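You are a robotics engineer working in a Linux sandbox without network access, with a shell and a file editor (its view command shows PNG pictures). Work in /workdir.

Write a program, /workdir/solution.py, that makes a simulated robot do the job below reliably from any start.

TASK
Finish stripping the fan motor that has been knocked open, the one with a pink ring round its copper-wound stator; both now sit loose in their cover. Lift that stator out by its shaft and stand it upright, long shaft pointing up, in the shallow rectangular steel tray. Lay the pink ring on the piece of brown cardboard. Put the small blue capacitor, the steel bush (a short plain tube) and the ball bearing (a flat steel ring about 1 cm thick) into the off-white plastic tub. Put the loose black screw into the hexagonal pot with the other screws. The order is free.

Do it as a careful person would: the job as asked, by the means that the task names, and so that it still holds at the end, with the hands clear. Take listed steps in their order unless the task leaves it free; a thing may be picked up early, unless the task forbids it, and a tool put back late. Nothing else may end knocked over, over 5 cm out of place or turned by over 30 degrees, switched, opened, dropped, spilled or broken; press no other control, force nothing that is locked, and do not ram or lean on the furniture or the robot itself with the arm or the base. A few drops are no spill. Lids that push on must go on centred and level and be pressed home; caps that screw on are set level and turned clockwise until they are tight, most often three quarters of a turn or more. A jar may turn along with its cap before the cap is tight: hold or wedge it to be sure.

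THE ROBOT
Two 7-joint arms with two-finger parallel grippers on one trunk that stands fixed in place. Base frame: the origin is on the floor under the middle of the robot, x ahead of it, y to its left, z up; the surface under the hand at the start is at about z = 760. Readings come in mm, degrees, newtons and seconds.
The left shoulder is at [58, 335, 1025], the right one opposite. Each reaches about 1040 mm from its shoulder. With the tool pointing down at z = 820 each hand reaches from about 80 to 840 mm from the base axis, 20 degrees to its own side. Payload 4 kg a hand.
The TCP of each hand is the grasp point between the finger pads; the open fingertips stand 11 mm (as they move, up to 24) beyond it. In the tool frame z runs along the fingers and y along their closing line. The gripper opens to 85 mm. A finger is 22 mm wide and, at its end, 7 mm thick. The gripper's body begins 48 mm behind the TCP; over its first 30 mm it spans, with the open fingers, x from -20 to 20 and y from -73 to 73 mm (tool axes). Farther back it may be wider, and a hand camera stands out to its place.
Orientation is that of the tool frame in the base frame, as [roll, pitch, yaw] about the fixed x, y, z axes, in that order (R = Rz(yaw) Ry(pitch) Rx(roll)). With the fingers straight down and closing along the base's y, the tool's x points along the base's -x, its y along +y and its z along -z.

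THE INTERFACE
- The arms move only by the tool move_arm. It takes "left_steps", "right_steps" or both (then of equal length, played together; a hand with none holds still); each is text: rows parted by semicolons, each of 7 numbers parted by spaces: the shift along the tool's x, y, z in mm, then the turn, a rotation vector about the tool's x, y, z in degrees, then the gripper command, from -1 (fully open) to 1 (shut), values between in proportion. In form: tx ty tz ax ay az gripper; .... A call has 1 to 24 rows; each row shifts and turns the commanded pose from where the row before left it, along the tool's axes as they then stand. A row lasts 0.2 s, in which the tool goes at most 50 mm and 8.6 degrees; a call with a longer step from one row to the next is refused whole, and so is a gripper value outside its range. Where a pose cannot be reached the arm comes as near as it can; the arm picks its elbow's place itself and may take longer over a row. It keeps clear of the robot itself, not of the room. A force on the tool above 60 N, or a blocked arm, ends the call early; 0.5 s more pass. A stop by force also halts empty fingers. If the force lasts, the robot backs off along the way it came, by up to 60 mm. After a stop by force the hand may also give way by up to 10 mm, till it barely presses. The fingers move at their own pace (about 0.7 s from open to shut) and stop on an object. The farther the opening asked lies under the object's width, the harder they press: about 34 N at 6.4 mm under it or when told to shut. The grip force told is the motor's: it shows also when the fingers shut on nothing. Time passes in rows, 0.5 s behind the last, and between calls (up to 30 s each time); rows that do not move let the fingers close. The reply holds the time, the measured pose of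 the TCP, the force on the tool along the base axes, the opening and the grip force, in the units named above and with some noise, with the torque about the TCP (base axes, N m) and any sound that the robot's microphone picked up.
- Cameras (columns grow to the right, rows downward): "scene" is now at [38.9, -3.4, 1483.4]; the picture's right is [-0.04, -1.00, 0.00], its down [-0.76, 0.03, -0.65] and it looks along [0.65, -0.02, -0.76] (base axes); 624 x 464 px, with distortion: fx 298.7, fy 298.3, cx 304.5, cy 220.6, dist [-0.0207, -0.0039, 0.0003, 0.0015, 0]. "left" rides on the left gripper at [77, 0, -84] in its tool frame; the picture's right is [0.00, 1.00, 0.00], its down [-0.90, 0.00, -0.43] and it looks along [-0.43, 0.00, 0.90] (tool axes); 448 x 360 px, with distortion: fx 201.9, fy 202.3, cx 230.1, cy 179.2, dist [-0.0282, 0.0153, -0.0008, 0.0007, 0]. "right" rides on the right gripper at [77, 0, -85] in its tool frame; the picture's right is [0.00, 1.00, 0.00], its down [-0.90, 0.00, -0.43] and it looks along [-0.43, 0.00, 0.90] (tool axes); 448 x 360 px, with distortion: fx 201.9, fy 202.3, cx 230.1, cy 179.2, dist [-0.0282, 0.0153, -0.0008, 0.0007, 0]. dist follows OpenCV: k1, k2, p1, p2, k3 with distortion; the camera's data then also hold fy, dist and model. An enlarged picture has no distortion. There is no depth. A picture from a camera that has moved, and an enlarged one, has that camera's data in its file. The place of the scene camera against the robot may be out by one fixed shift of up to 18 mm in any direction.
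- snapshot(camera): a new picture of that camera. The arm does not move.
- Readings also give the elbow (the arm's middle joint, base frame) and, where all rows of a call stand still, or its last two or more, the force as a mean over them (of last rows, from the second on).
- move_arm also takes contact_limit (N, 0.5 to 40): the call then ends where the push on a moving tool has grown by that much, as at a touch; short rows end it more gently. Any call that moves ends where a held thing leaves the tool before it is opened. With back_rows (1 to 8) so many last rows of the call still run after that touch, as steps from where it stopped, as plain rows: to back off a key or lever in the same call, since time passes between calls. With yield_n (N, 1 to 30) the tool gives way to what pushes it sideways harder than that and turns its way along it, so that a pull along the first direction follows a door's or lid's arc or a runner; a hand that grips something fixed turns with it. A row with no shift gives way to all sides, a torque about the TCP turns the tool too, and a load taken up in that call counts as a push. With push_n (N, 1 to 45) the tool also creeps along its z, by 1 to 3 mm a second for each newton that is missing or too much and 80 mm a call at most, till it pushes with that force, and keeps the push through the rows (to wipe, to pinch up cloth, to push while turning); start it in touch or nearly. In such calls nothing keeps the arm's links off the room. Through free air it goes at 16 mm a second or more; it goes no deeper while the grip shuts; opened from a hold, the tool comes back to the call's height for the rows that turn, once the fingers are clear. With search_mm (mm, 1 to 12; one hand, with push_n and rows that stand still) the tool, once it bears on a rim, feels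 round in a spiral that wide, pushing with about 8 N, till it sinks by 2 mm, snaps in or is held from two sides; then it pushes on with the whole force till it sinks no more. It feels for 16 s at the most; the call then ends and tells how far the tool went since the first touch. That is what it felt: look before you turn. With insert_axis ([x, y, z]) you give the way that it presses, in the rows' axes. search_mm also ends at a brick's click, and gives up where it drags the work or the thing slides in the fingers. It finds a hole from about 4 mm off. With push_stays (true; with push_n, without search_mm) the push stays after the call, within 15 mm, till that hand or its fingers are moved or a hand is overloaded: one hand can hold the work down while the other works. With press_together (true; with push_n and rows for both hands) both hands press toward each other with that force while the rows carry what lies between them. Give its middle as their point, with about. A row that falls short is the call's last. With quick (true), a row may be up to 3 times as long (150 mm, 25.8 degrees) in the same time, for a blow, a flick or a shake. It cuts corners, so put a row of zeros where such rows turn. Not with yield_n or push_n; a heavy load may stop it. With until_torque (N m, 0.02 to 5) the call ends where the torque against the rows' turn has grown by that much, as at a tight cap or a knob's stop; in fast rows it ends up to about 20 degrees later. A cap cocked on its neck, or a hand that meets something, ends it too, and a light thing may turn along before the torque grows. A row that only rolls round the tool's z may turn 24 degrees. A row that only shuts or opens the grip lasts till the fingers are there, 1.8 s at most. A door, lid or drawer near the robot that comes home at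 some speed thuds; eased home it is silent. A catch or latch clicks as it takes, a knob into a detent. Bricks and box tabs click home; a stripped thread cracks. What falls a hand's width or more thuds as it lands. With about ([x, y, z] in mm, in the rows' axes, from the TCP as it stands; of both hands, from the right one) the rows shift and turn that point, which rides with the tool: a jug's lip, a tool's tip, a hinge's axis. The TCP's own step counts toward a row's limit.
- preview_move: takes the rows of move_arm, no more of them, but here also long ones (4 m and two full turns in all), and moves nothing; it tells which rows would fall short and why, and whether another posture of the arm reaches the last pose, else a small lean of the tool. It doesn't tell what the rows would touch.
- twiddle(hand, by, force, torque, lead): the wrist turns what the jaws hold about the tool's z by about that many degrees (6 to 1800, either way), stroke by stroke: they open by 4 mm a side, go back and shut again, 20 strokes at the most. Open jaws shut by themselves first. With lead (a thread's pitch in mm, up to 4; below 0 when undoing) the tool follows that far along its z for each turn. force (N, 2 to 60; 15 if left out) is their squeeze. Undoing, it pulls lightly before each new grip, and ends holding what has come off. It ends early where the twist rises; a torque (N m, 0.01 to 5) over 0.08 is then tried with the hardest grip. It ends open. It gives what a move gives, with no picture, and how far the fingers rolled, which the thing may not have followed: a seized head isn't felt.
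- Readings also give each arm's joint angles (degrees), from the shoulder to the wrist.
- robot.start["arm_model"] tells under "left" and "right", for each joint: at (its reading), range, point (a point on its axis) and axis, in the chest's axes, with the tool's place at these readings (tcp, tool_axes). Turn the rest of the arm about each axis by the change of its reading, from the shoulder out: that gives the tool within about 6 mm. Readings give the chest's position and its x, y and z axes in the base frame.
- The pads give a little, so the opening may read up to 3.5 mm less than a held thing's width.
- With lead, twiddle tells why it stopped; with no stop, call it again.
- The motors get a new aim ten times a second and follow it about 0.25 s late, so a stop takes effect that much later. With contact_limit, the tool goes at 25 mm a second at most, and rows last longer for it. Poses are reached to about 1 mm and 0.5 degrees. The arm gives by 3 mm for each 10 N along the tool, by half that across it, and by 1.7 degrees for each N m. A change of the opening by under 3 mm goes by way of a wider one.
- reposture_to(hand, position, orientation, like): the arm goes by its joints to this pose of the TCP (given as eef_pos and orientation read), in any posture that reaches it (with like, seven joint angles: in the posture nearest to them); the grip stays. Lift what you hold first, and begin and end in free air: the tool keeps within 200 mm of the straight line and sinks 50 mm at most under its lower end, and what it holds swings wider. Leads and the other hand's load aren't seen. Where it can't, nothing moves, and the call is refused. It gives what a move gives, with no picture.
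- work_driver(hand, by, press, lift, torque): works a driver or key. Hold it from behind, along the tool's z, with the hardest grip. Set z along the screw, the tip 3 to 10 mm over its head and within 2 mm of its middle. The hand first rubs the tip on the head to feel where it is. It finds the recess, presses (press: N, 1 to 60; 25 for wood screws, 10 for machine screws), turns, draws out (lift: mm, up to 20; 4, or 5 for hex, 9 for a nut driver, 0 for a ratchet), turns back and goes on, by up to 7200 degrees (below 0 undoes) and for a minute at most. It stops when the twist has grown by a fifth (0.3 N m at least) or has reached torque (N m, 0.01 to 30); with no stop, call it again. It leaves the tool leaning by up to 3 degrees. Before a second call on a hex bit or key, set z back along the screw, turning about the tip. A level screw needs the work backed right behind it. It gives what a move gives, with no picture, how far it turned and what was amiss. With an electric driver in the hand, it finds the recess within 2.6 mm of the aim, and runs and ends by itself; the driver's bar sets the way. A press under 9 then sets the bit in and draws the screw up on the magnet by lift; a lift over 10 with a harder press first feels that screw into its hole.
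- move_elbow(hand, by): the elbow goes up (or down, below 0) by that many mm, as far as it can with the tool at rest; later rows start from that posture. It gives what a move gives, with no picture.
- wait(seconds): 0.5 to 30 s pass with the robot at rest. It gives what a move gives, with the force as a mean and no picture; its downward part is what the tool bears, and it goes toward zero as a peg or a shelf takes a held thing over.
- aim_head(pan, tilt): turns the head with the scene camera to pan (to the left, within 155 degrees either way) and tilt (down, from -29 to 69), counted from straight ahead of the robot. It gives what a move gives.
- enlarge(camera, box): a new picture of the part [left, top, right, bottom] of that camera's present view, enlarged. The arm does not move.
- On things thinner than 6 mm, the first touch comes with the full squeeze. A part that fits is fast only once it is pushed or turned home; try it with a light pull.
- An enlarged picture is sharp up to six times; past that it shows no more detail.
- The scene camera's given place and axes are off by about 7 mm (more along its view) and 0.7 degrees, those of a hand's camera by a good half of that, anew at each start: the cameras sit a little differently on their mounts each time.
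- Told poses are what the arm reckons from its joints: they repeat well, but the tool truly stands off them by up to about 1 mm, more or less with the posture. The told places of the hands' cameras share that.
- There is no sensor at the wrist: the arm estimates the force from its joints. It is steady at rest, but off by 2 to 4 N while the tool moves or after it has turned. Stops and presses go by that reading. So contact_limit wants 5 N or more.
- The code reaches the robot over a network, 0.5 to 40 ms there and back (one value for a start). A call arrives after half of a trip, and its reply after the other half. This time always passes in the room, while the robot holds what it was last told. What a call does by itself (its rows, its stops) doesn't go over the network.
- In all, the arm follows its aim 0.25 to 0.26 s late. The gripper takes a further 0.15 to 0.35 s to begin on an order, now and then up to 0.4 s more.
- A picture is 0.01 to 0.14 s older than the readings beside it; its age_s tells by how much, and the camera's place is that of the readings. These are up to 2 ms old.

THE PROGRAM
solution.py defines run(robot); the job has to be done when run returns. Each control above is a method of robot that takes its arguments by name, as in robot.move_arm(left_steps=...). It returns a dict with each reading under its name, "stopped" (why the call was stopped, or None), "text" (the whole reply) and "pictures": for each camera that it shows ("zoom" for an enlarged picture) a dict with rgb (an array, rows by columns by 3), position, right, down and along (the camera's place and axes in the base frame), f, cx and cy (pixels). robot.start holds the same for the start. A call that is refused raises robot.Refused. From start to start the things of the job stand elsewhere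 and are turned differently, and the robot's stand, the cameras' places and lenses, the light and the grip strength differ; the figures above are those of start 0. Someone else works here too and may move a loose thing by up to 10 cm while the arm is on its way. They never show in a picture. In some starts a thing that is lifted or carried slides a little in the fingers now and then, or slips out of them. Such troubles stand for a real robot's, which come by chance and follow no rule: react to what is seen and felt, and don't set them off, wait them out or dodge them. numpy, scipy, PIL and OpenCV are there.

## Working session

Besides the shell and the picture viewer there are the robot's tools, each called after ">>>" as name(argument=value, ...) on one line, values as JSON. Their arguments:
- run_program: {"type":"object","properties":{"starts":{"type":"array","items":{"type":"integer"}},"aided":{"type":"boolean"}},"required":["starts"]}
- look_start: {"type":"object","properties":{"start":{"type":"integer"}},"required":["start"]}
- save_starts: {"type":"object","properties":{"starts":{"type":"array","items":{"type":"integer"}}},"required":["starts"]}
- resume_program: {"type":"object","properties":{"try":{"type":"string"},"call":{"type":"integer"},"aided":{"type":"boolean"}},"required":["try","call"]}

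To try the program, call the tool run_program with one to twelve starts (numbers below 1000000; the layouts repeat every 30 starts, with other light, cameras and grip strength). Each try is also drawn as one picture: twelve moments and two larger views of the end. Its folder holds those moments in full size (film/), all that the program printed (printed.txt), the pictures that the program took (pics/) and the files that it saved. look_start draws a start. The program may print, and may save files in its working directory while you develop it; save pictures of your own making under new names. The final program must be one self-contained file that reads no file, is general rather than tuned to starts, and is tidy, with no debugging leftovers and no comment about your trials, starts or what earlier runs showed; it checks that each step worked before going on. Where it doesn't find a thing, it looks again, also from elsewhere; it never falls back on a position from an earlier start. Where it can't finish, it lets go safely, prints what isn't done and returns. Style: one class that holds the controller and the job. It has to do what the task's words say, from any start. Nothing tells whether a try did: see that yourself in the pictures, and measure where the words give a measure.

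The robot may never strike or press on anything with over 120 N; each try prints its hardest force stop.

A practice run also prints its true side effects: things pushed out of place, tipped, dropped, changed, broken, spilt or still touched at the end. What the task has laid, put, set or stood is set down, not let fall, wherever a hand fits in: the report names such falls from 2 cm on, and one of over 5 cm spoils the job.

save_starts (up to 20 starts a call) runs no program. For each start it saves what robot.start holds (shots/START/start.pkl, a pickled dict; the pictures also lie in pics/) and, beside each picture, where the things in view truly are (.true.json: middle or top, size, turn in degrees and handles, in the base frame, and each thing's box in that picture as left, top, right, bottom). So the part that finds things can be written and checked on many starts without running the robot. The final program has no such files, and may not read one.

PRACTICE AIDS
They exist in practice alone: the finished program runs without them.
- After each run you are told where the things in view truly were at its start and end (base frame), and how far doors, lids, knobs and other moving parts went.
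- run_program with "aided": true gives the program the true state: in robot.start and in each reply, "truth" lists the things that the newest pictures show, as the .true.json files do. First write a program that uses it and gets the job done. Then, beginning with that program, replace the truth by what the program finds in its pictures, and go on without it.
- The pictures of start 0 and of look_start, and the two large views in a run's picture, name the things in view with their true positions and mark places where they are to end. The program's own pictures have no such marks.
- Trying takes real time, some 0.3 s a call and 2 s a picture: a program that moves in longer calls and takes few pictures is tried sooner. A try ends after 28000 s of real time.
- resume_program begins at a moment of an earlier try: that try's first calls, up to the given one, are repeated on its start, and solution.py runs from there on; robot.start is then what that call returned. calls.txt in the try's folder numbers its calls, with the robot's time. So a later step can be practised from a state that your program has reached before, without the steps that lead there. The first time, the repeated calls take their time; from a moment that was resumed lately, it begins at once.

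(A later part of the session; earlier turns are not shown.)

View /workdir/runs/010_start0/film.png

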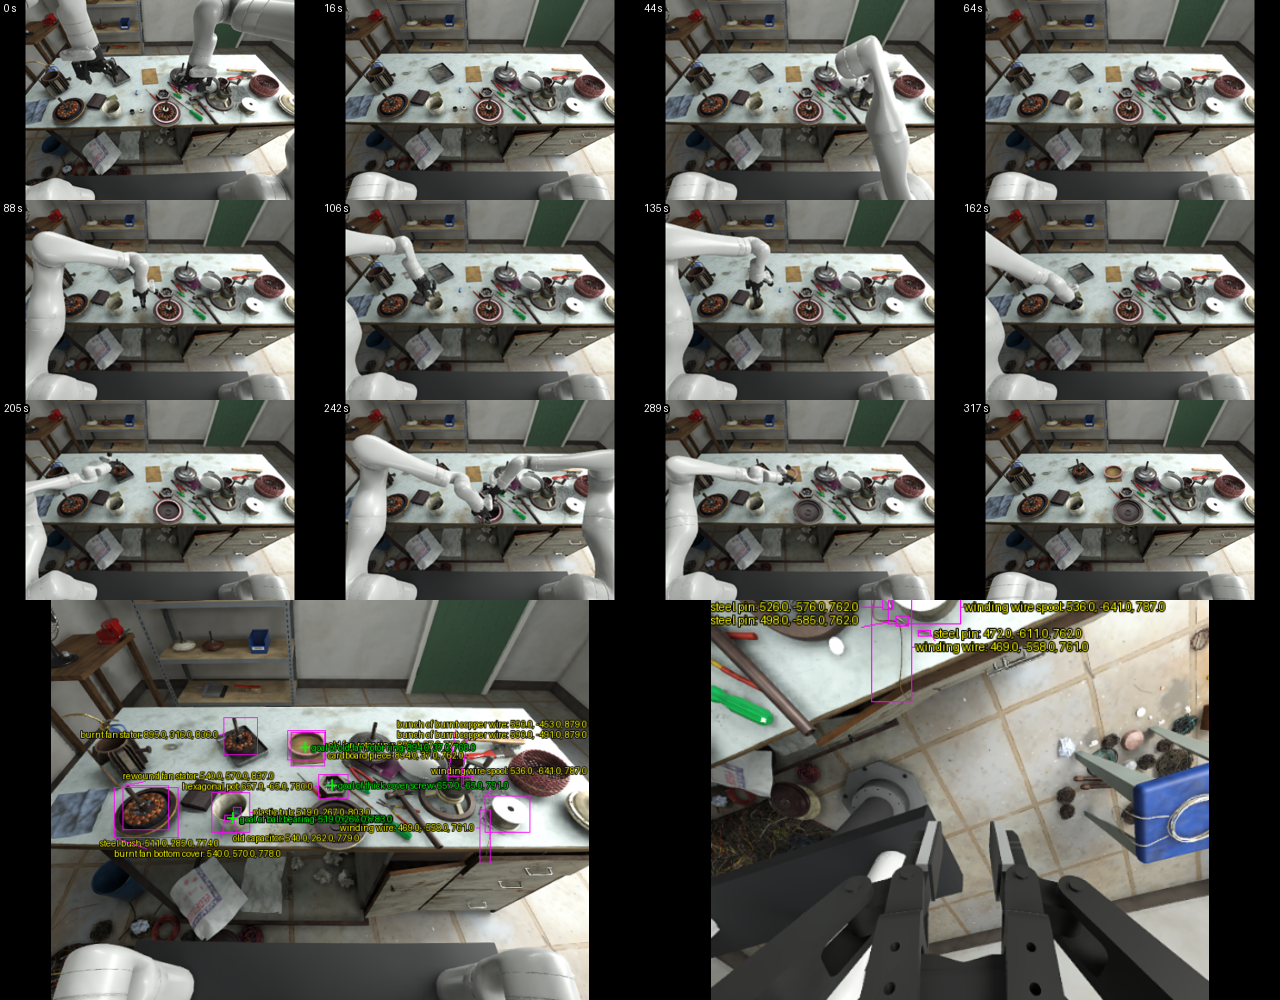

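```bash
cd /workdir && cat > dev/data.py <<'E'
import pickle,glob,numpy as np,cv2
from PIL import Image
def logs(pat='runs/01[01]_start*/log.pkl'):
    for f in sorted(glob.glob(pat)): yield f.split('/')[1],pickle.load(open(f,'rb'))
def sheet(ims,cols,path,size=None,labels=None):
    if size: ims=[cv2.resize(i,(size,int(size*i.shape[0]/i.shape[1])) if i.shape[1]>=i.shape[0] else (int(size*i.shape[1]/i.shape[0]),size),interpolation=cv2.INTER_AREA if i.shape[1]>size else cv2.INTER_CUBIC) for i in ims]
    h=max(i.shape[0] for i in ims); w=max(i.shape[1] for i in ims); rows=-(-len(ims)//cols)
    W=np.zeros((h*rows,w*cols,3),np.uint8)
    for k,i in enumerate(ims):
        if i.ndim==2: i=np.dstack([i]*3)
        i=np.ascontiguousarray(np.clip(i,0,255).astype(np.uint8))
        if labels: cv2.putText(i,labels[k],(2,11),0,.38,(255,255,0),1,cv2.LINE_AA)
        W[k//cols*h:k//cols*h+i.shape[0],k%cols*w:k%cols*w+i.shape[1]]=i
    Image.fromarray(W).save(path)
E
cat > tmp/a.py <<'E'
import sys; sys.path.insert(0,'dev')
from data import *
ims=[];lab=[]
for n,L in logs():
    if n in('011_start1','011_start13'):
        T=[e for e in L if e['label']=='tile'][:6]
        ims+=[e['pic']['rgb'] for e in T]; print([ (e['pic']['rgb'].shape,e['pic']['f']) for e in T], T[0]['pic'].keys())
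sheet(ims,3,'tmp/a.png',560)
E
python3 tmp/a.py
```

```text
[((458, 624, 3), 979.4), ((458, 624, 3), 1014.2), ((458, 624, 3), 997.6), ((458, 624, 3), 978.1), ((458, 624, 3), 1013.7), ((458, 624, 3), 996.6)] dict_keys(['position', 'right', 'down', 'along', 'f', 'cx', 'cy', 'age_s', 'rgb'])
[((458, 624, 3), 973.9), ((458, 624, 3), 1019.1), ((458, 624, 3), 992.4), ((458, 624, 3), 972.1), ((458, 624, 3), 1018.1), ((458, 624, 3), 991.4)] dict_keys(['position', 'right', 'down', 'along', 'f', 'cx', 'cy', 'age_s', 'rgb'])
```

View /workdir/tmp/a.png

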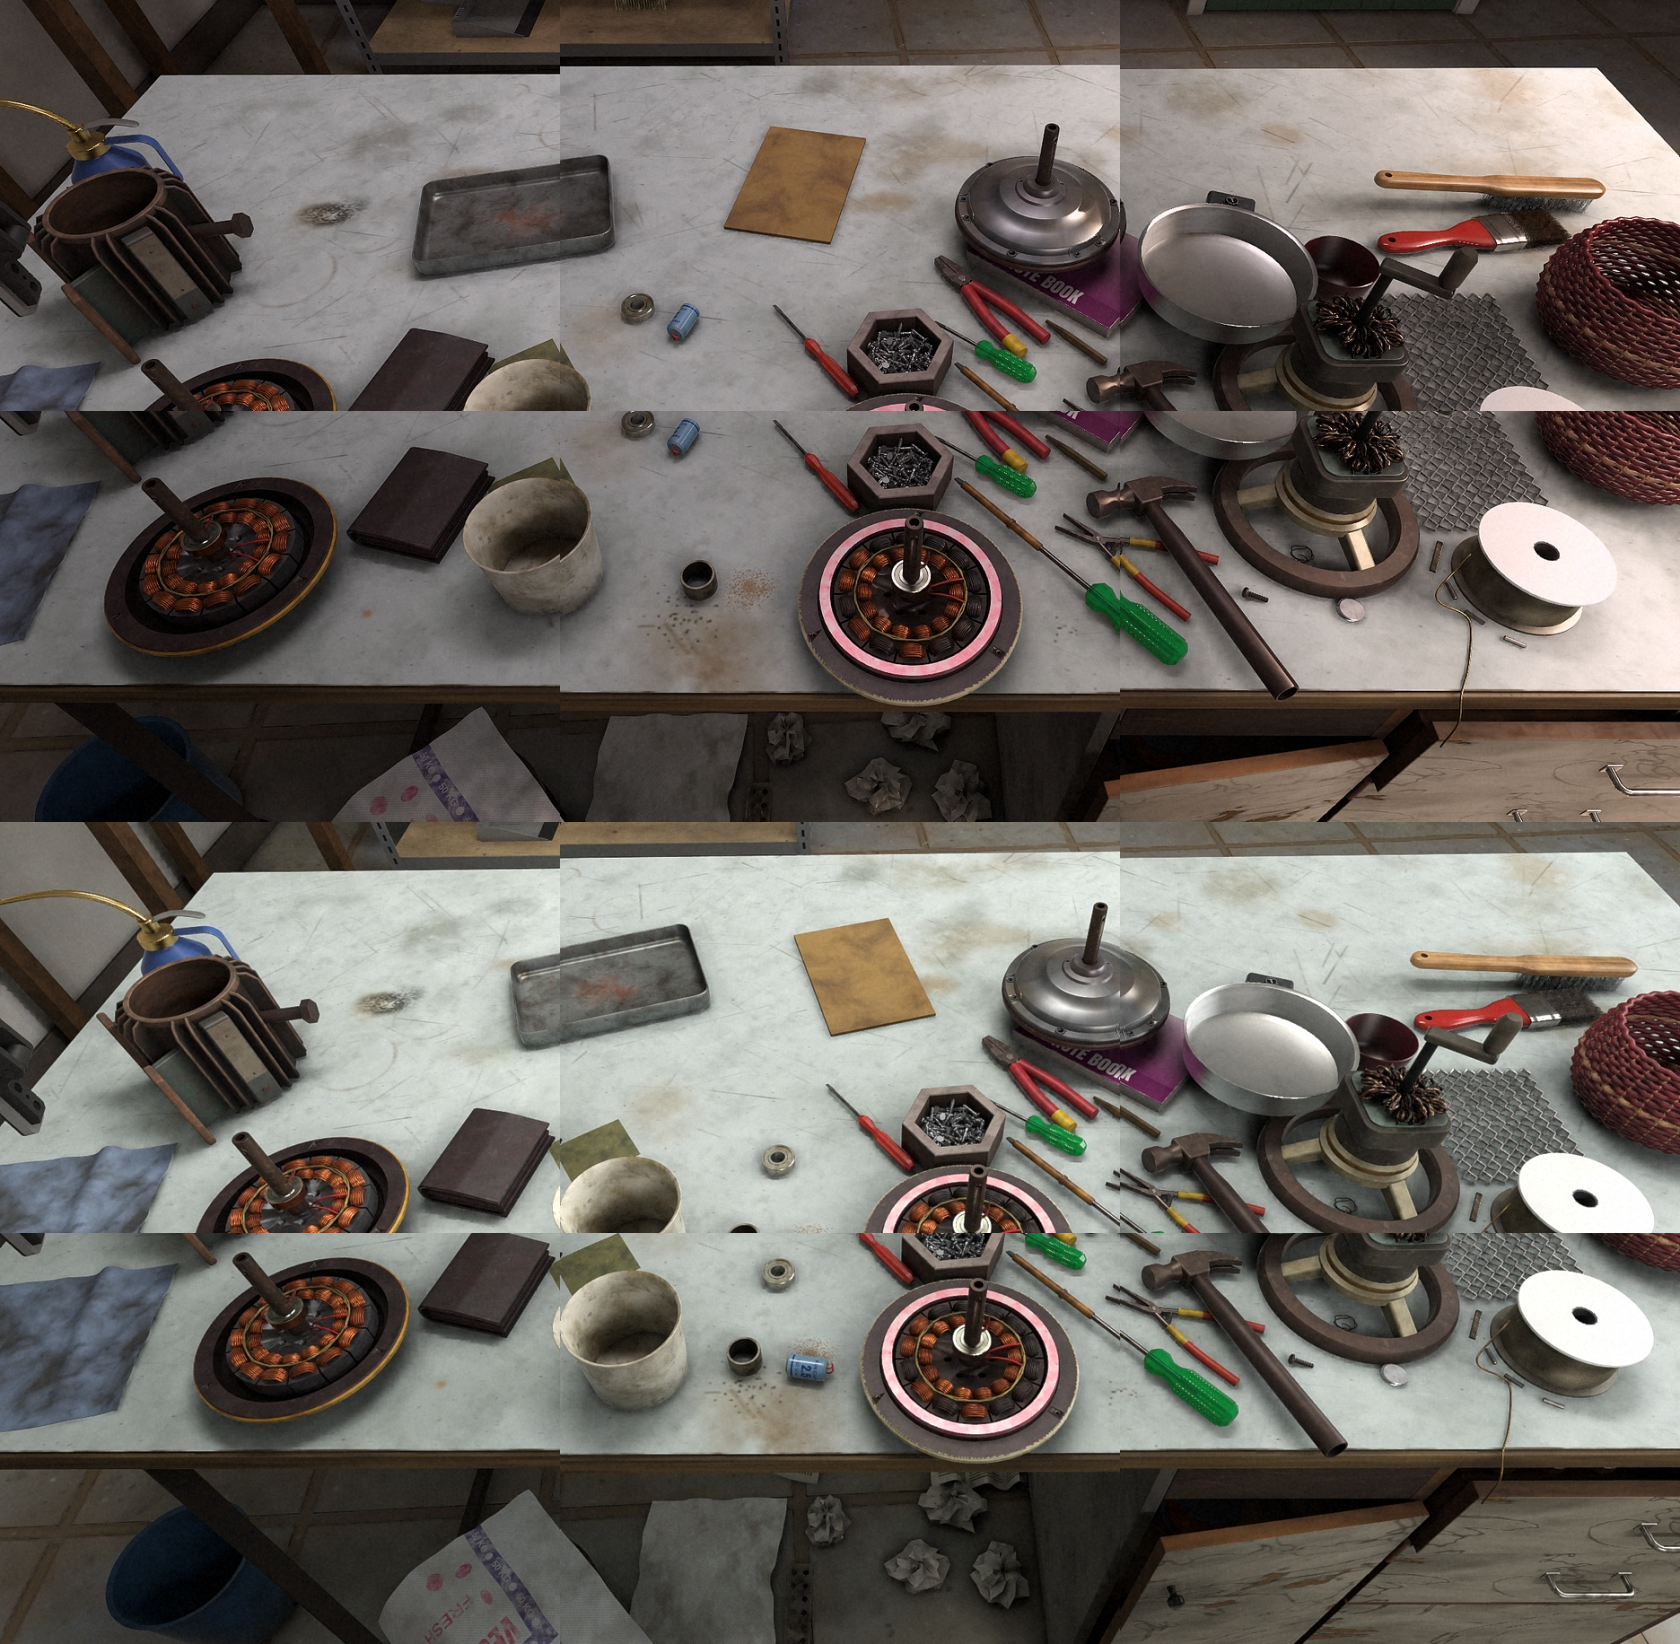

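```bash
cd /workdir && cat > tmp/a.py <<'E'
import sys; sys.path.insert(0,'dev')
from data import *
for n,L in logs('runs/011_start13/log.pkl'):
    T=[e for e in L if e['cam']!='scene']
    sheet([e['pic']['rgb'] for e in T],8,'tmp/a.png',230,[e['label'] for e in T])
E
python3 tmp/a.py
```

```text
(no output)
```

View /workdir/tmp/a.png

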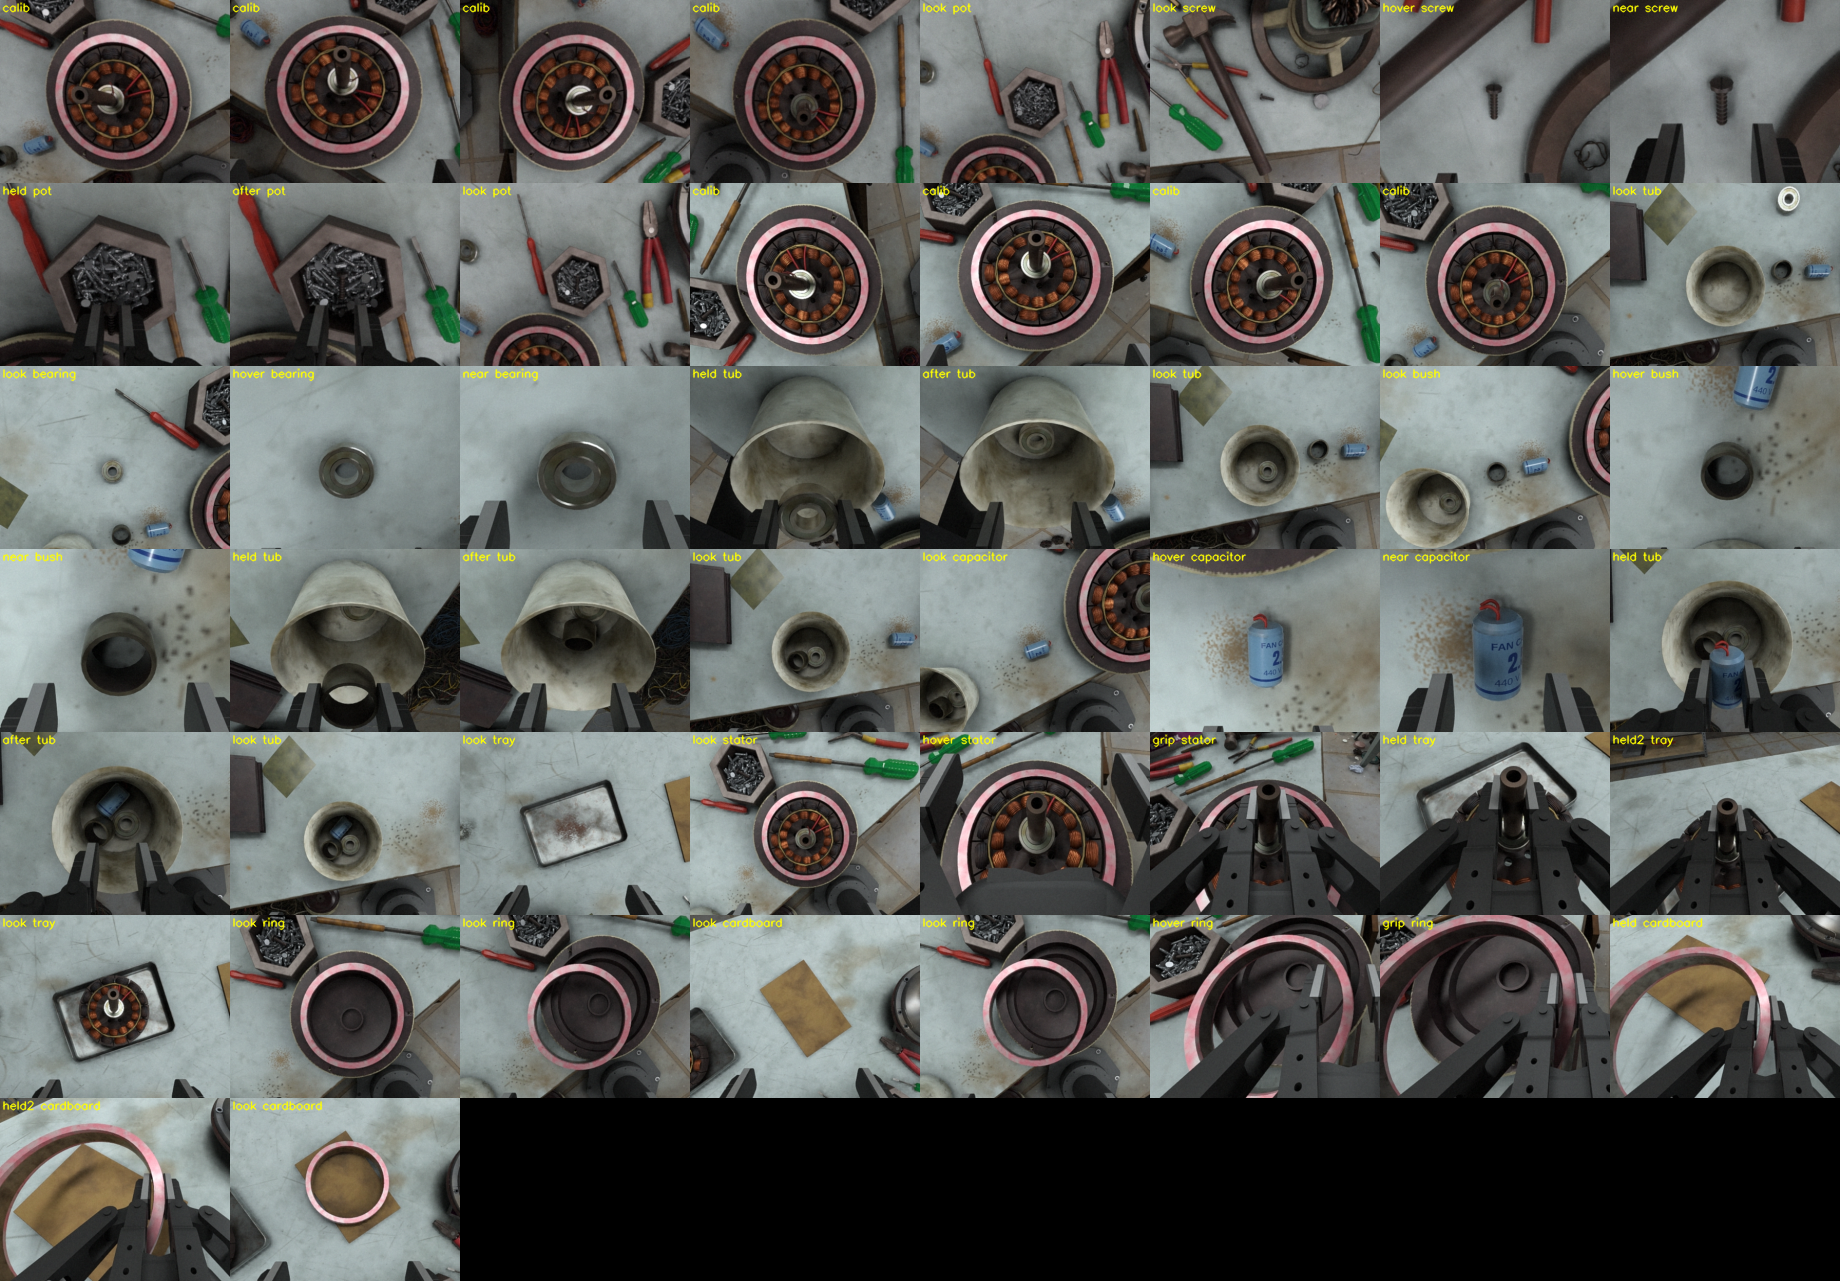

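```bash
cd /workdir && cat > dev/p0.py <<'E'
import numpy as np, cv2
def prep(p):
    return dict(p,position=np.array(p['position'],float),axes=np.array([p[k] for k in('right','down','along')],float))
def project(pic,P):
    c=(P-pic['position'])@pic['axes'].T
    return (c[...,:2]/np.maximum(c[...,2:],1)*pic['f']+[pic['cx'],pic['cy']]).astype(np.float32)
def ortho(pics,c,half,z,res):
    a=np.arange(-half,half+.01,res); X,Y=np.meshgrid(c[0]-a,c[1]-a,indexing='ij'); P=np.dstack([X,Y,X*0+z]); out=np.zeros(X.shape+(3,),np.uint8)
    for p in pics: cv2.remap(p['rgb'],project(p,P),None,cv2.INTER_LINEAR,out,cv2.BORDER_TRANSPARENT)
    return out
E
cat > tmp/a.py <<'E'
import sys; sys.path.insert(0,'dev')
from data import *; from p0 import *
ims=[];lab=[]
for n,L in logs():
    for label,k,half,z in (('look stator','ring',100,805),('look stator','stator',25,909),('look tub','tub',70,847),('look tray','tray',140,784),('look pot','pot',70,800),('look bearing','bearing',30,771),('look bush','bush',30,780),('look capacitor','capacitor',30,770),('look screw','screw',25,764)):
        e=[e for e in L if e['label']==label][0]
        ims.append(ortho([prep(e['pic'])],e['truth'][k]['c'],half,z,half/100)); lab.append(n[4:]+' %d'%half)
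sheet(ims,9,'tmp/a.png',None,lab)
E
python3 tmp/a.py
```

```text
(no output)
```

View /workdir/tmp/a.png

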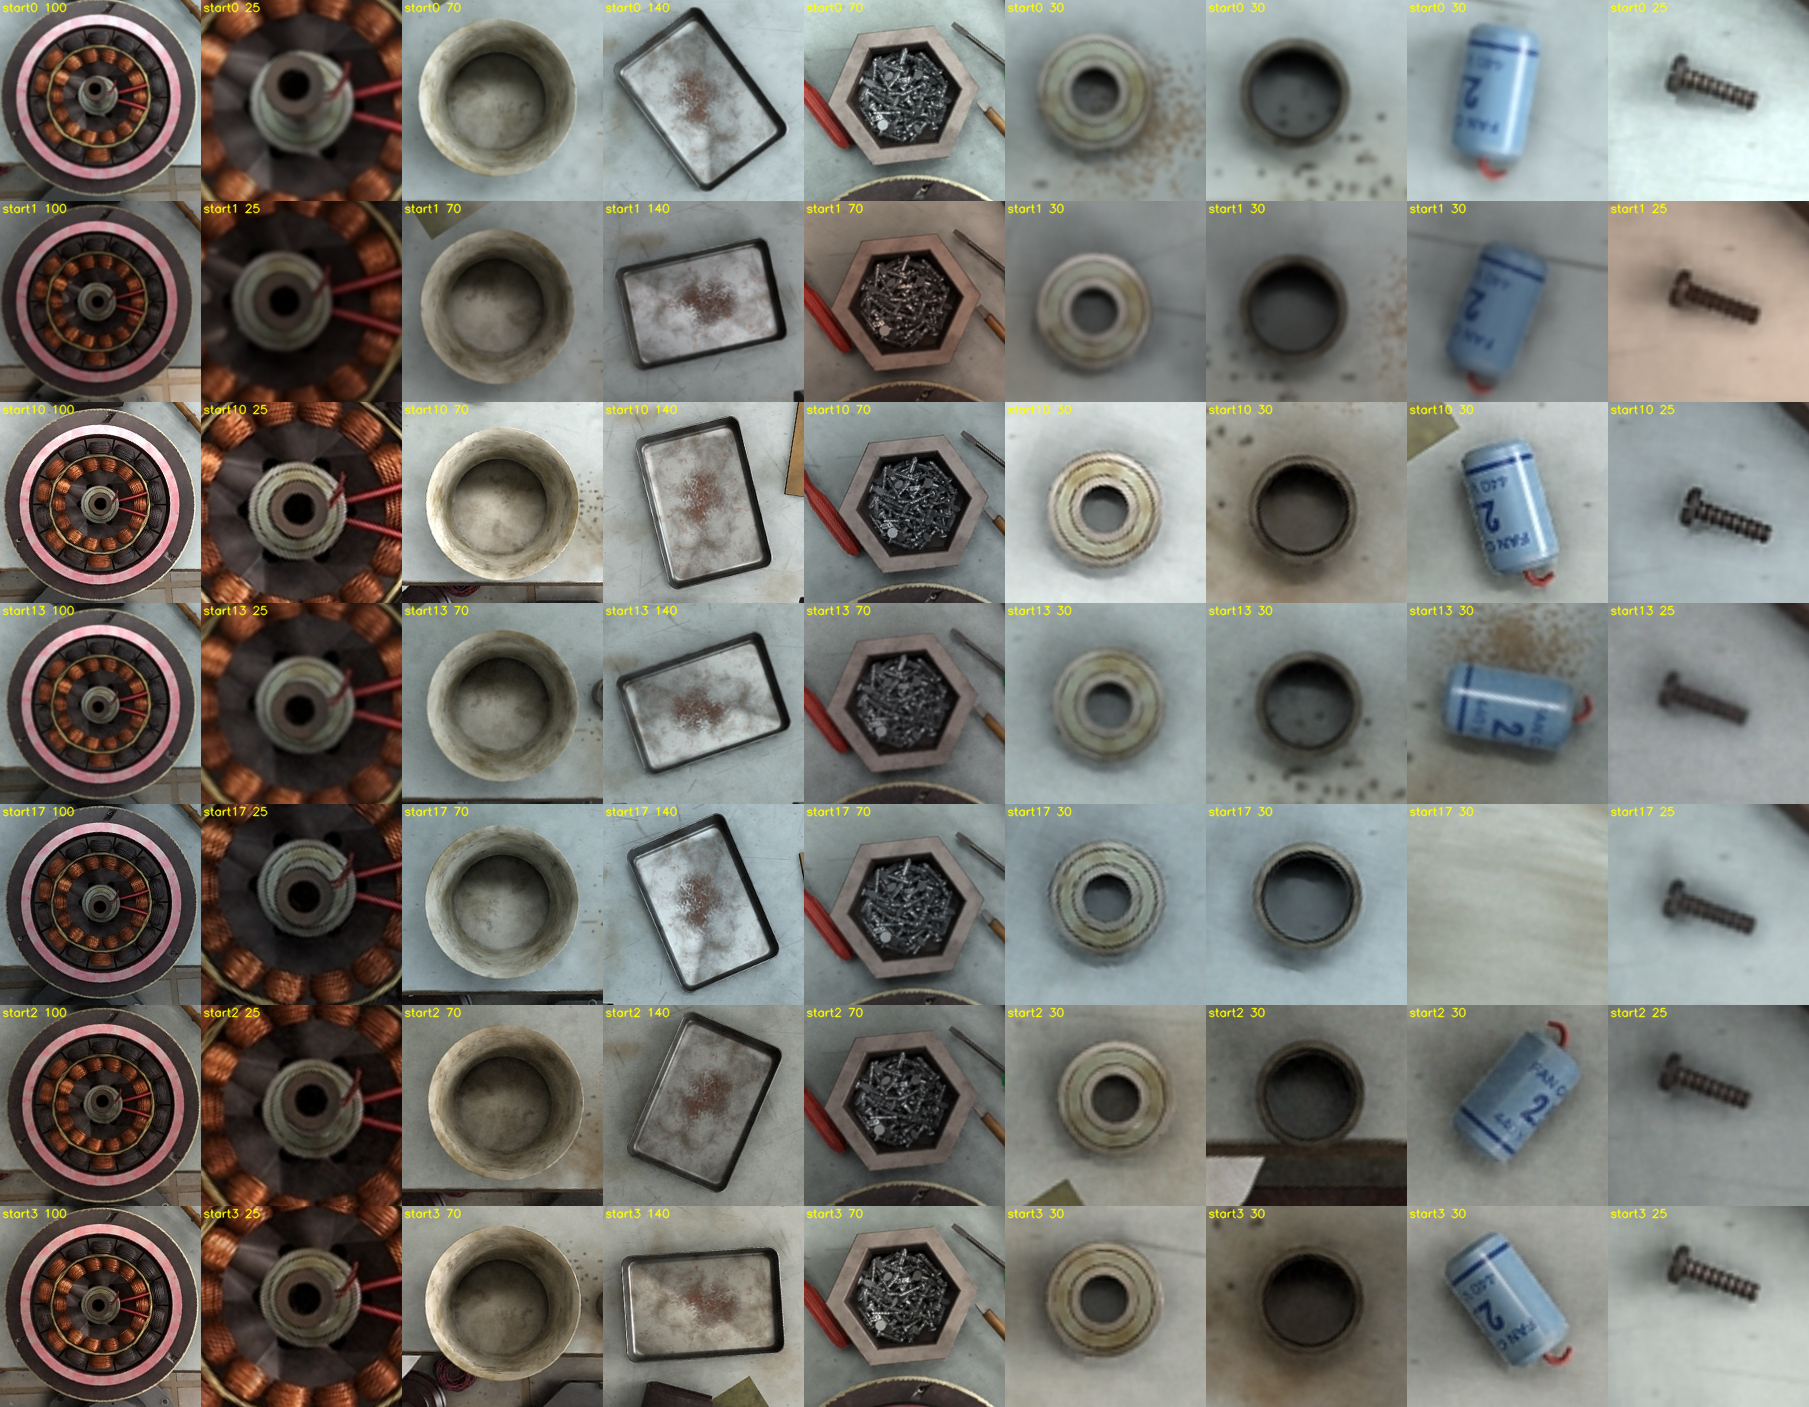

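```bash
cd /workdir && cat > tmp/a.py <<'E'
import sys; sys.path.insert(0,'dev')
from data import *; from p0 import *
np.set_printoptions(precision=2,suppress=True,linewidth=220)
def white(rgb):
    a=cv2.blur(rgb,(5,5)).reshape(-1,3).astype(float); l=a.min(1); m=(l>.6*np.percentile(l,90))&(a.max(1)<250)
    return np.median(a[m],0)
def ch(c,w): 
    l=np.log((c+4)/(w+4)); return np.array([l[0]-l[1],l[2]-l[1],l[1]])
for n,L in logs():
    for cam in('scene','right','left'):
        W=np.array([white(e['pic']['rgb']) for e in L if e['cam']==cam and e['label']!='head']); c=np.log(W[:,[0,2]]/W[:,1:2])
        print(n,cam,'rg',np.percentile(c[:,0],[0,10,50,90,100]),'bg',np.percentile(c[:,1],[0,10,50,90,100]),'G',np.percentile(W[:,1],[0,50,100]))
    for k,z,r0,r1,labels in(('ring',805,72,78,('tile','look stator')),('cardboard',765,0,55,('tile','look cardboard')),('capacitor',775,0,7,('tile','look capacitor','near capacitor')),('tub',847,42,50,('tile','look tub')),('stator',815,34,42,('tile','look stator')),('pot',800,42,46,('tile','look pot'))):
        out=[]
        for label in labels:
            E=[e for e in L if e['label']==label][:6 if label=='tile' else 1]; o=ortho([prep(e['pic']) for e in E],E[-1]['truth'][k]['c'],100,z,1)
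            w=np.median([white(e['pic']['rgb']) for e in E],0); r=np.hypot(*np.mgrid[-100:101,-100:101])
            if label!='tile' or k=='cardboard': out.append(ch(np.median(o[(r>=r0)&(r<r1)],0),w))
        print('   ',k,*out,end='')
    print()
E
python3 tmp/a.py
```

```text
010_start0 scene rg [-0.1  -0.1  -0.08 -0.07 -0.07] bg [-0.03 -0.02 -0.02 -0.01 -0.01] G [152.  194.5 225. ]
010_start0 right rg [-0.08 -0.08 -0.07 -0.02 -0.02] bg [-0.03 -0.03 -0.02 -0.01 -0.01] G [161. 181. 218.]
010_start0 left rg [-0.1  -0.08 -0.06 -0.01  0.06] bg [-0.06 -0.03 -0.01  0.01  0.02] G [128. 180. 221.]
    ring [ 0.35  0.09 -0.2 ]    cardboard [ 0.24 -0.37 -0.26] [ 0.24 -0.39 -0.45]    capacitor [-0.17  0.15 -0.07] [-0.2   0.15 -0.08]    tub [ 0.06 -0.1  -0.27]    stator [ 0.6  -0.33 -1.18]    pot [ 0.11 -0.04 -0.21]
011_start1 scene rg [0.02 0.02 0.03 0.06 0.06] bg [-0.04 -0.04 -0.01  0.    0.01] G [105. 146. 185.]
011_start1 right rg [0.1  0.1  0.11 0.17 0.17] bg [-0.11 -0.11 -0.11 -0.09 -0.09] G [101. 117. 154.]
011_start1 left rg [-0.04 -0.04 -0.02  0.05  0.12] bg [-0.07 -0.04 -0.02  0.    0.01] G [110. 130. 169.]
    ring [ 0.4   0.06 -0.25]    cardboard [ 0.28 -0.42 -0.41] [ 0.28 -0.4  -0.52]    capacitor [-0.22  0.19 -0.25] [-0.21  0.18 -0.27]    tub [ 0.07 -0.13 -0.31]    stator [ 0.65 -0.37 -1.29]    pot [ 0.14 -0.04 -0.31]
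011_start10 scene rg [-0.05 -0.05 -0.04 -0.04 -0.03] bg [-0.04 -0.03 -0.02 -0.01 -0.01] G [170. 199. 227.]
011_start10 right rg [-0.08 -0.08 -0.07 -0.02 -0.01] bg [-0.01 -0.01  0.01  0.01  0.01] G [131. 148. 166.]
011_start10 left rg [-0.04 -0.04 -0.03  0.02  0.1 ] bg [-0.07 -0.04 -0.02 -0.01 -0.01] G [131. 183. 222.]
    ring [ 0.29  0.05 -0.07]    cardboard [ 0.25 -0.39 -0.27] [ 0.26 -0.4  -0.45]    capacitor [-0.21  0.18 -0.25] [-0.23  0.22 -0.63]    tub [ 0.08 -0.12 -0.23]    stator [ 0.67 -0.41 -1.2 ]    pot [ 0.1  -0.03 -0.29]
011_start13 scene rg [-0.04 -0.04 -0.03 -0.02 -0.01] bg [-0.05 -0.05 -0.03 -0.03 -0.03] G [147. 183. 208.]
011_start13 right rg [-0.04 -0.04 -0.03  0.02  0.03] bg [-0.01 -0.01 -0.01  0.    0.01] G [117. 131. 142.]
011_start13 left rg [-0.08 -0.08 -0.06 -0.02  0.02] bg [-0.07 -0.03 -0.01  0.    0.04] G [120. 148. 180.]
    ring [ 0.34  0.05 -0.1 ]    cardboard [ 0.26 -0.4  -0.36] [ 0.26 -0.4  -0.46]    capacitor [-0.22  0.19 -0.25] [-0.27  0.23 -0.47]    tub [ 0.1  -0.14 -0.26]    stator [ 0.69 -0.41 -1.19]    pot [ 0.13 -0.02 -0.31]
011_start17 scene rg [-0.14 -0.13 -0.13 -0.11 -0.11] bg [0.02 0.02 0.03 0.04 0.04] G [139.  175.5 196. ]
011_start17 right rg [-0.09 -0.09 -0.08 -0.03 -0.02] bg [-0.01 -0.01 -0.01  0.01  0.01] G [136. 152. 169.]
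011_start17 left rg [-0.12 -0.11 -0.09 -0.04  0.02] bg [-0.08 -0.03  0.02  0.03  0.07] G [ 88.  156.5 197. ]
    ring [ 0.33  0.06 -0.09]    cardboard [ 0.26 -0.39 -0.4 ] [ 0.26 -0.39 -0.47]    capacitor [ 0.04 -0.05  0.01] [-0.04  0.03 -0.81]    tub [ 0.08 -0.1  -0.2 ]    stator [ 0.71 -0.39 -1.3 ]    pot [ 0.12 -0.03 -0.28]
011_start2 scene rg [-0.02 -0.02 -0.01 -0.    0.  ] bg [-0.07 -0.06 -0.05 -0.05 -0.04] G [118. 145. 183.]
011_start2 right rg [-0.04 -0.04  0.    0.03  0.04] bg [-0.05 -0.04 -0.03 -0.02 -0.02] G [ 96. 121. 140.]
011_start2 left rg [-0.03 -0.02 -0.01  0.06  0.13] bg [-0.12 -0.08 -0.06 -0.05 -0.04] G [110. 131. 160.]
    ring [ 0.34  0.07 -0.11]    cardboard [ 0.28 -0.43 -0.44] [ 0.28 -0.42 -0.48]    capacitor [-0.21  0.21 -0.23] [-0.22  0.2  -0.39]    tub [ 0.09 -0.13 -0.18]    stator [ 0.7  -0.43 -1.28]    pot [ 0.13 -0.04 -0.27]
011_start3 scene rg [-0.05 -0.05 -0.03 -0.03 -0.03] bg [-0.06 -0.06 -0.05 -0.02 -0.02] G [148.  170.5 191. ]
011_start3 right rg [-0.04 -0.04 -0.01  0.04  0.05] bg [-0.07 -0.06 -0.05 -0.04 -0.03] G [128. 150. 196.]
011_start3 left rg [-0.01 -0.01  0.01  0.07  0.1 ] bg [-0.12 -0.09 -0.06 -0.04 -0.03] G [117. 148. 174.]
    ring [ 0.34  0.06 -0.12]    cardboard [ 0.26 -0.4  -0.39] [ 0.26 -0.42 -0.47]    capacitor [-0.22  0.19 -0.24] [-0.2   0.18 -0.28]    tub [ 0.09 -0.14 -0.33]    stator [ 0.71 -0.47 -1.25]    pot [ 0.1  -0.03 -0.24]
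```

```bash
cd /workdir && cat > tmp/cal.py <<'E'
import sys; sys.path.insert(0,'dev')
from data import *; from p0 import *
from scipy.optimize import least_squares
from scipy.spatial.transform import Rotation
from scipy import ndimage as ni
np.set_printoptions(precision=2,suppress=True,linewidth=220)
def corrected(p,k): return dict(p,position=p['position']+k[:3]@p['axes'],axes=Rotation.from_rotvec(k[3:6],degrees=True).as_matrix()@p['axes'])
def onplane(p,uv,z):
    d=np.c_[(uv-[p['cx'],p['cy']])/p['f'],np.ones(len(uv))]@p['axes']; return p['position']+d*((z-p['position'][2])/d[:,2:])
def edges(p,c):
    a=np.linspace(0,2*np.pi,90,endpoint=False); u=np.c_[np.cos(a),np.sin(a),0*a]; r=np.arange(58,93,.25); c=np.array([c[0],c[1],805.])
    for it in range(3):
        P=c+u[:,None]*r[:,None]; prof=cv2.remap(p['rgb'],project(p,P),None,cv2.INTER_LINEAR)[...,0].astype(float)
        g=ni.gaussian_filter1d(prof,2,order=1); k=np.argmax(g[:,:-46]-g[:,46:],1)
        i=np.array([max(j-6,0)+np.argmax(x[max(j-6,0):j+7]) for j,x in zip(k,g)]); o=np.array([j+40+np.argmin(x[j+40:j+53]) for j,x in zip(k,g)])
        inner,outer=c+u*r[i,None],c+u*r[o,None]; c=c+2*(u*((r[i]+r[o])/2-75.25)[:,None]).mean(0)
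    return project(p,inner),project(p,outer)
K={}
for n,L in logs():
    for cam in('right','left'):
        E=[e for e in L if e['cam']==cam and e['label']=='calib']; c=E[0]['truth']['ring']['c']; pics=[prep(e['pic']) for e in E]; ed=[edges(p,c) for p in pics]
        def res(x):
            out=[np.linalg.norm(onplane(corrected(p,x),uv,805)[:,:2]-x[6:8],axis=1)-r for p,e in zip(pics,ed) for uv,r in zip(e,x[8:10])]
            return np.concatenate(out+[x[:6]/[3,3,3,.4,.4,.4]*2])
        f=least_squares(res,np.r_[np.zeros(6),c[:2],69.5,81],loss='soft_l1',f_scale=.3); K[n,cam]=f.x
        print(n,cam,f.x[:6],f.x[6:8]-c[:2],f.x[8:],'mad',np.median(np.abs(f.fun)).round(2),[ (onplane(corrected(p,f.x),e[1],805)[:,:2].mean(0)-f.x[6:8]).round(1).tolist() for p,e in zip(pics,ed)])
E
python3 tmp/cal.py
```

```text
010_start0 right [ 1.52 -1.41  1.05  0.87  0.33 -0.15] [-0.36 -1.18] [69.8  79.74] mad 0.17 [[0.0, -0.1], [0.0, -0.1], [0.3, 0.1], [-0.0, 0.0]]
010_start0 left [ 2.88 -0.12  7.17 -0.03 -0.15  0.13] [-0.26  0.18] [70.46 80.18] mad 0.08 [[-0.0, -0.0], [-0.0, 0.0], [0.1, 0.1], [-0.0, -0.1]]
011_start1 right [ 0.03 -3.35 -1.26  0.69  0.12  0.55] [-2.17 -1.23] [69.49 79.44] mad 0.18 [[-0.0, -0.0], [-0.1, 0.0], [-0.1, 0.0], [0.4, 0.0]]
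011_start1 left [ 5.91 -1.21  0.58 -0.27  0.37  0.11] [-0.68 -0.64] [70.51 80.33] mad 0.11 [[0.1, 0.1], [-0.0, -0.0], [-0.0, -0.0], [-0.2, -0.1]]
011_start10 right [-2.89 -7.56 -0.08  0.7   0.56 -0.37] [-0.36 -0.68] [69.42 79.38] mad 0.2 [[-0.0, -0.3], [0.1, -0.1], [0.2, -0.0], [0.1, 0.3]]
011_start10 left [-2.43  0.59 -2.66 -0.3   0.04  0.16] [1.41 1.71] [71.08 81.16] mad 0.26 [[-0.1, 0.0], [0.0, -0.1], [-0.2, -0.2], [0.2, 0.4]]
011_start13 right [ 2.48 -2.99 -0.37  0.76  0.01  0.2 ] [-0.78 -1.49] [69.92 79.79] mad 0.15 [[0.0, -0.2], [0.0, -0.0], [0.0, 0.0], [0.2, 0.3]]
011_start13 left [-0.22 -6.1  -4.11  0.81 -0.03 -0.94] [ 0.31 -2.36] [70.4  80.38] mad 0.23 [[0.2, -0.0], [0.2, -0.0], [0.0, 0.1], [-0.2, -0.4]]
011_start17 right [ 0.3  -5.32  5.42  0.31  0.29 -0.09] [-0.26  0.03] [70.24 79.97] mad 0.11 [[0.0, -0.0], [0.1, -0.0], [0.0, 0.0], [0.1, 0.0]]
011_start17 left [-0.93  0.26 -0.08  0.02 -0.12 -0.25] [ 1.53 -0.52] [70.63 80.6 ] mad 0.29 [[0.1, -0.0], [0.0, -0.0], [-0.1, 0.0], [0.0, 0.0]]
011_start2 right [ 0.04 -4.21  6.15  1.56  0.06  0.17] [-2.7  -1.36] [69.21 79.06] mad 0.26 [[0.1, -0.4], [0.1, -0.1], [0.1, 0.1], [0.0, 0.7]]
011_start2 left [-0.47  1.41  3.66 -0.04  0.37  0.08] [0.08 0.44] [70.38 80.2 ] mad 0.17 [[0.1, 0.1], [0.0, 0.0], [0.1, 0.1], [-0.3, -0.3]]
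011_start3 right [-1.6   3.21  2.91  0.49 -0.06  0.62] [-0.39 -0.66] [69.8  79.83] mad 0.19 [[-0.0, -0.1], [-0.1, -0.1], [-0.1, -0.0], [0.3, 0.1]]
011_start3 left [-0.6   0.22  4.44  0.15 -0.01  0.42] [0.34 1.25] [70.15 79.96] mad 0.18 [[-0.2, -0.1], [0.0, -0.0], [0.0, -0.1], [0.2, 0.2]]
```

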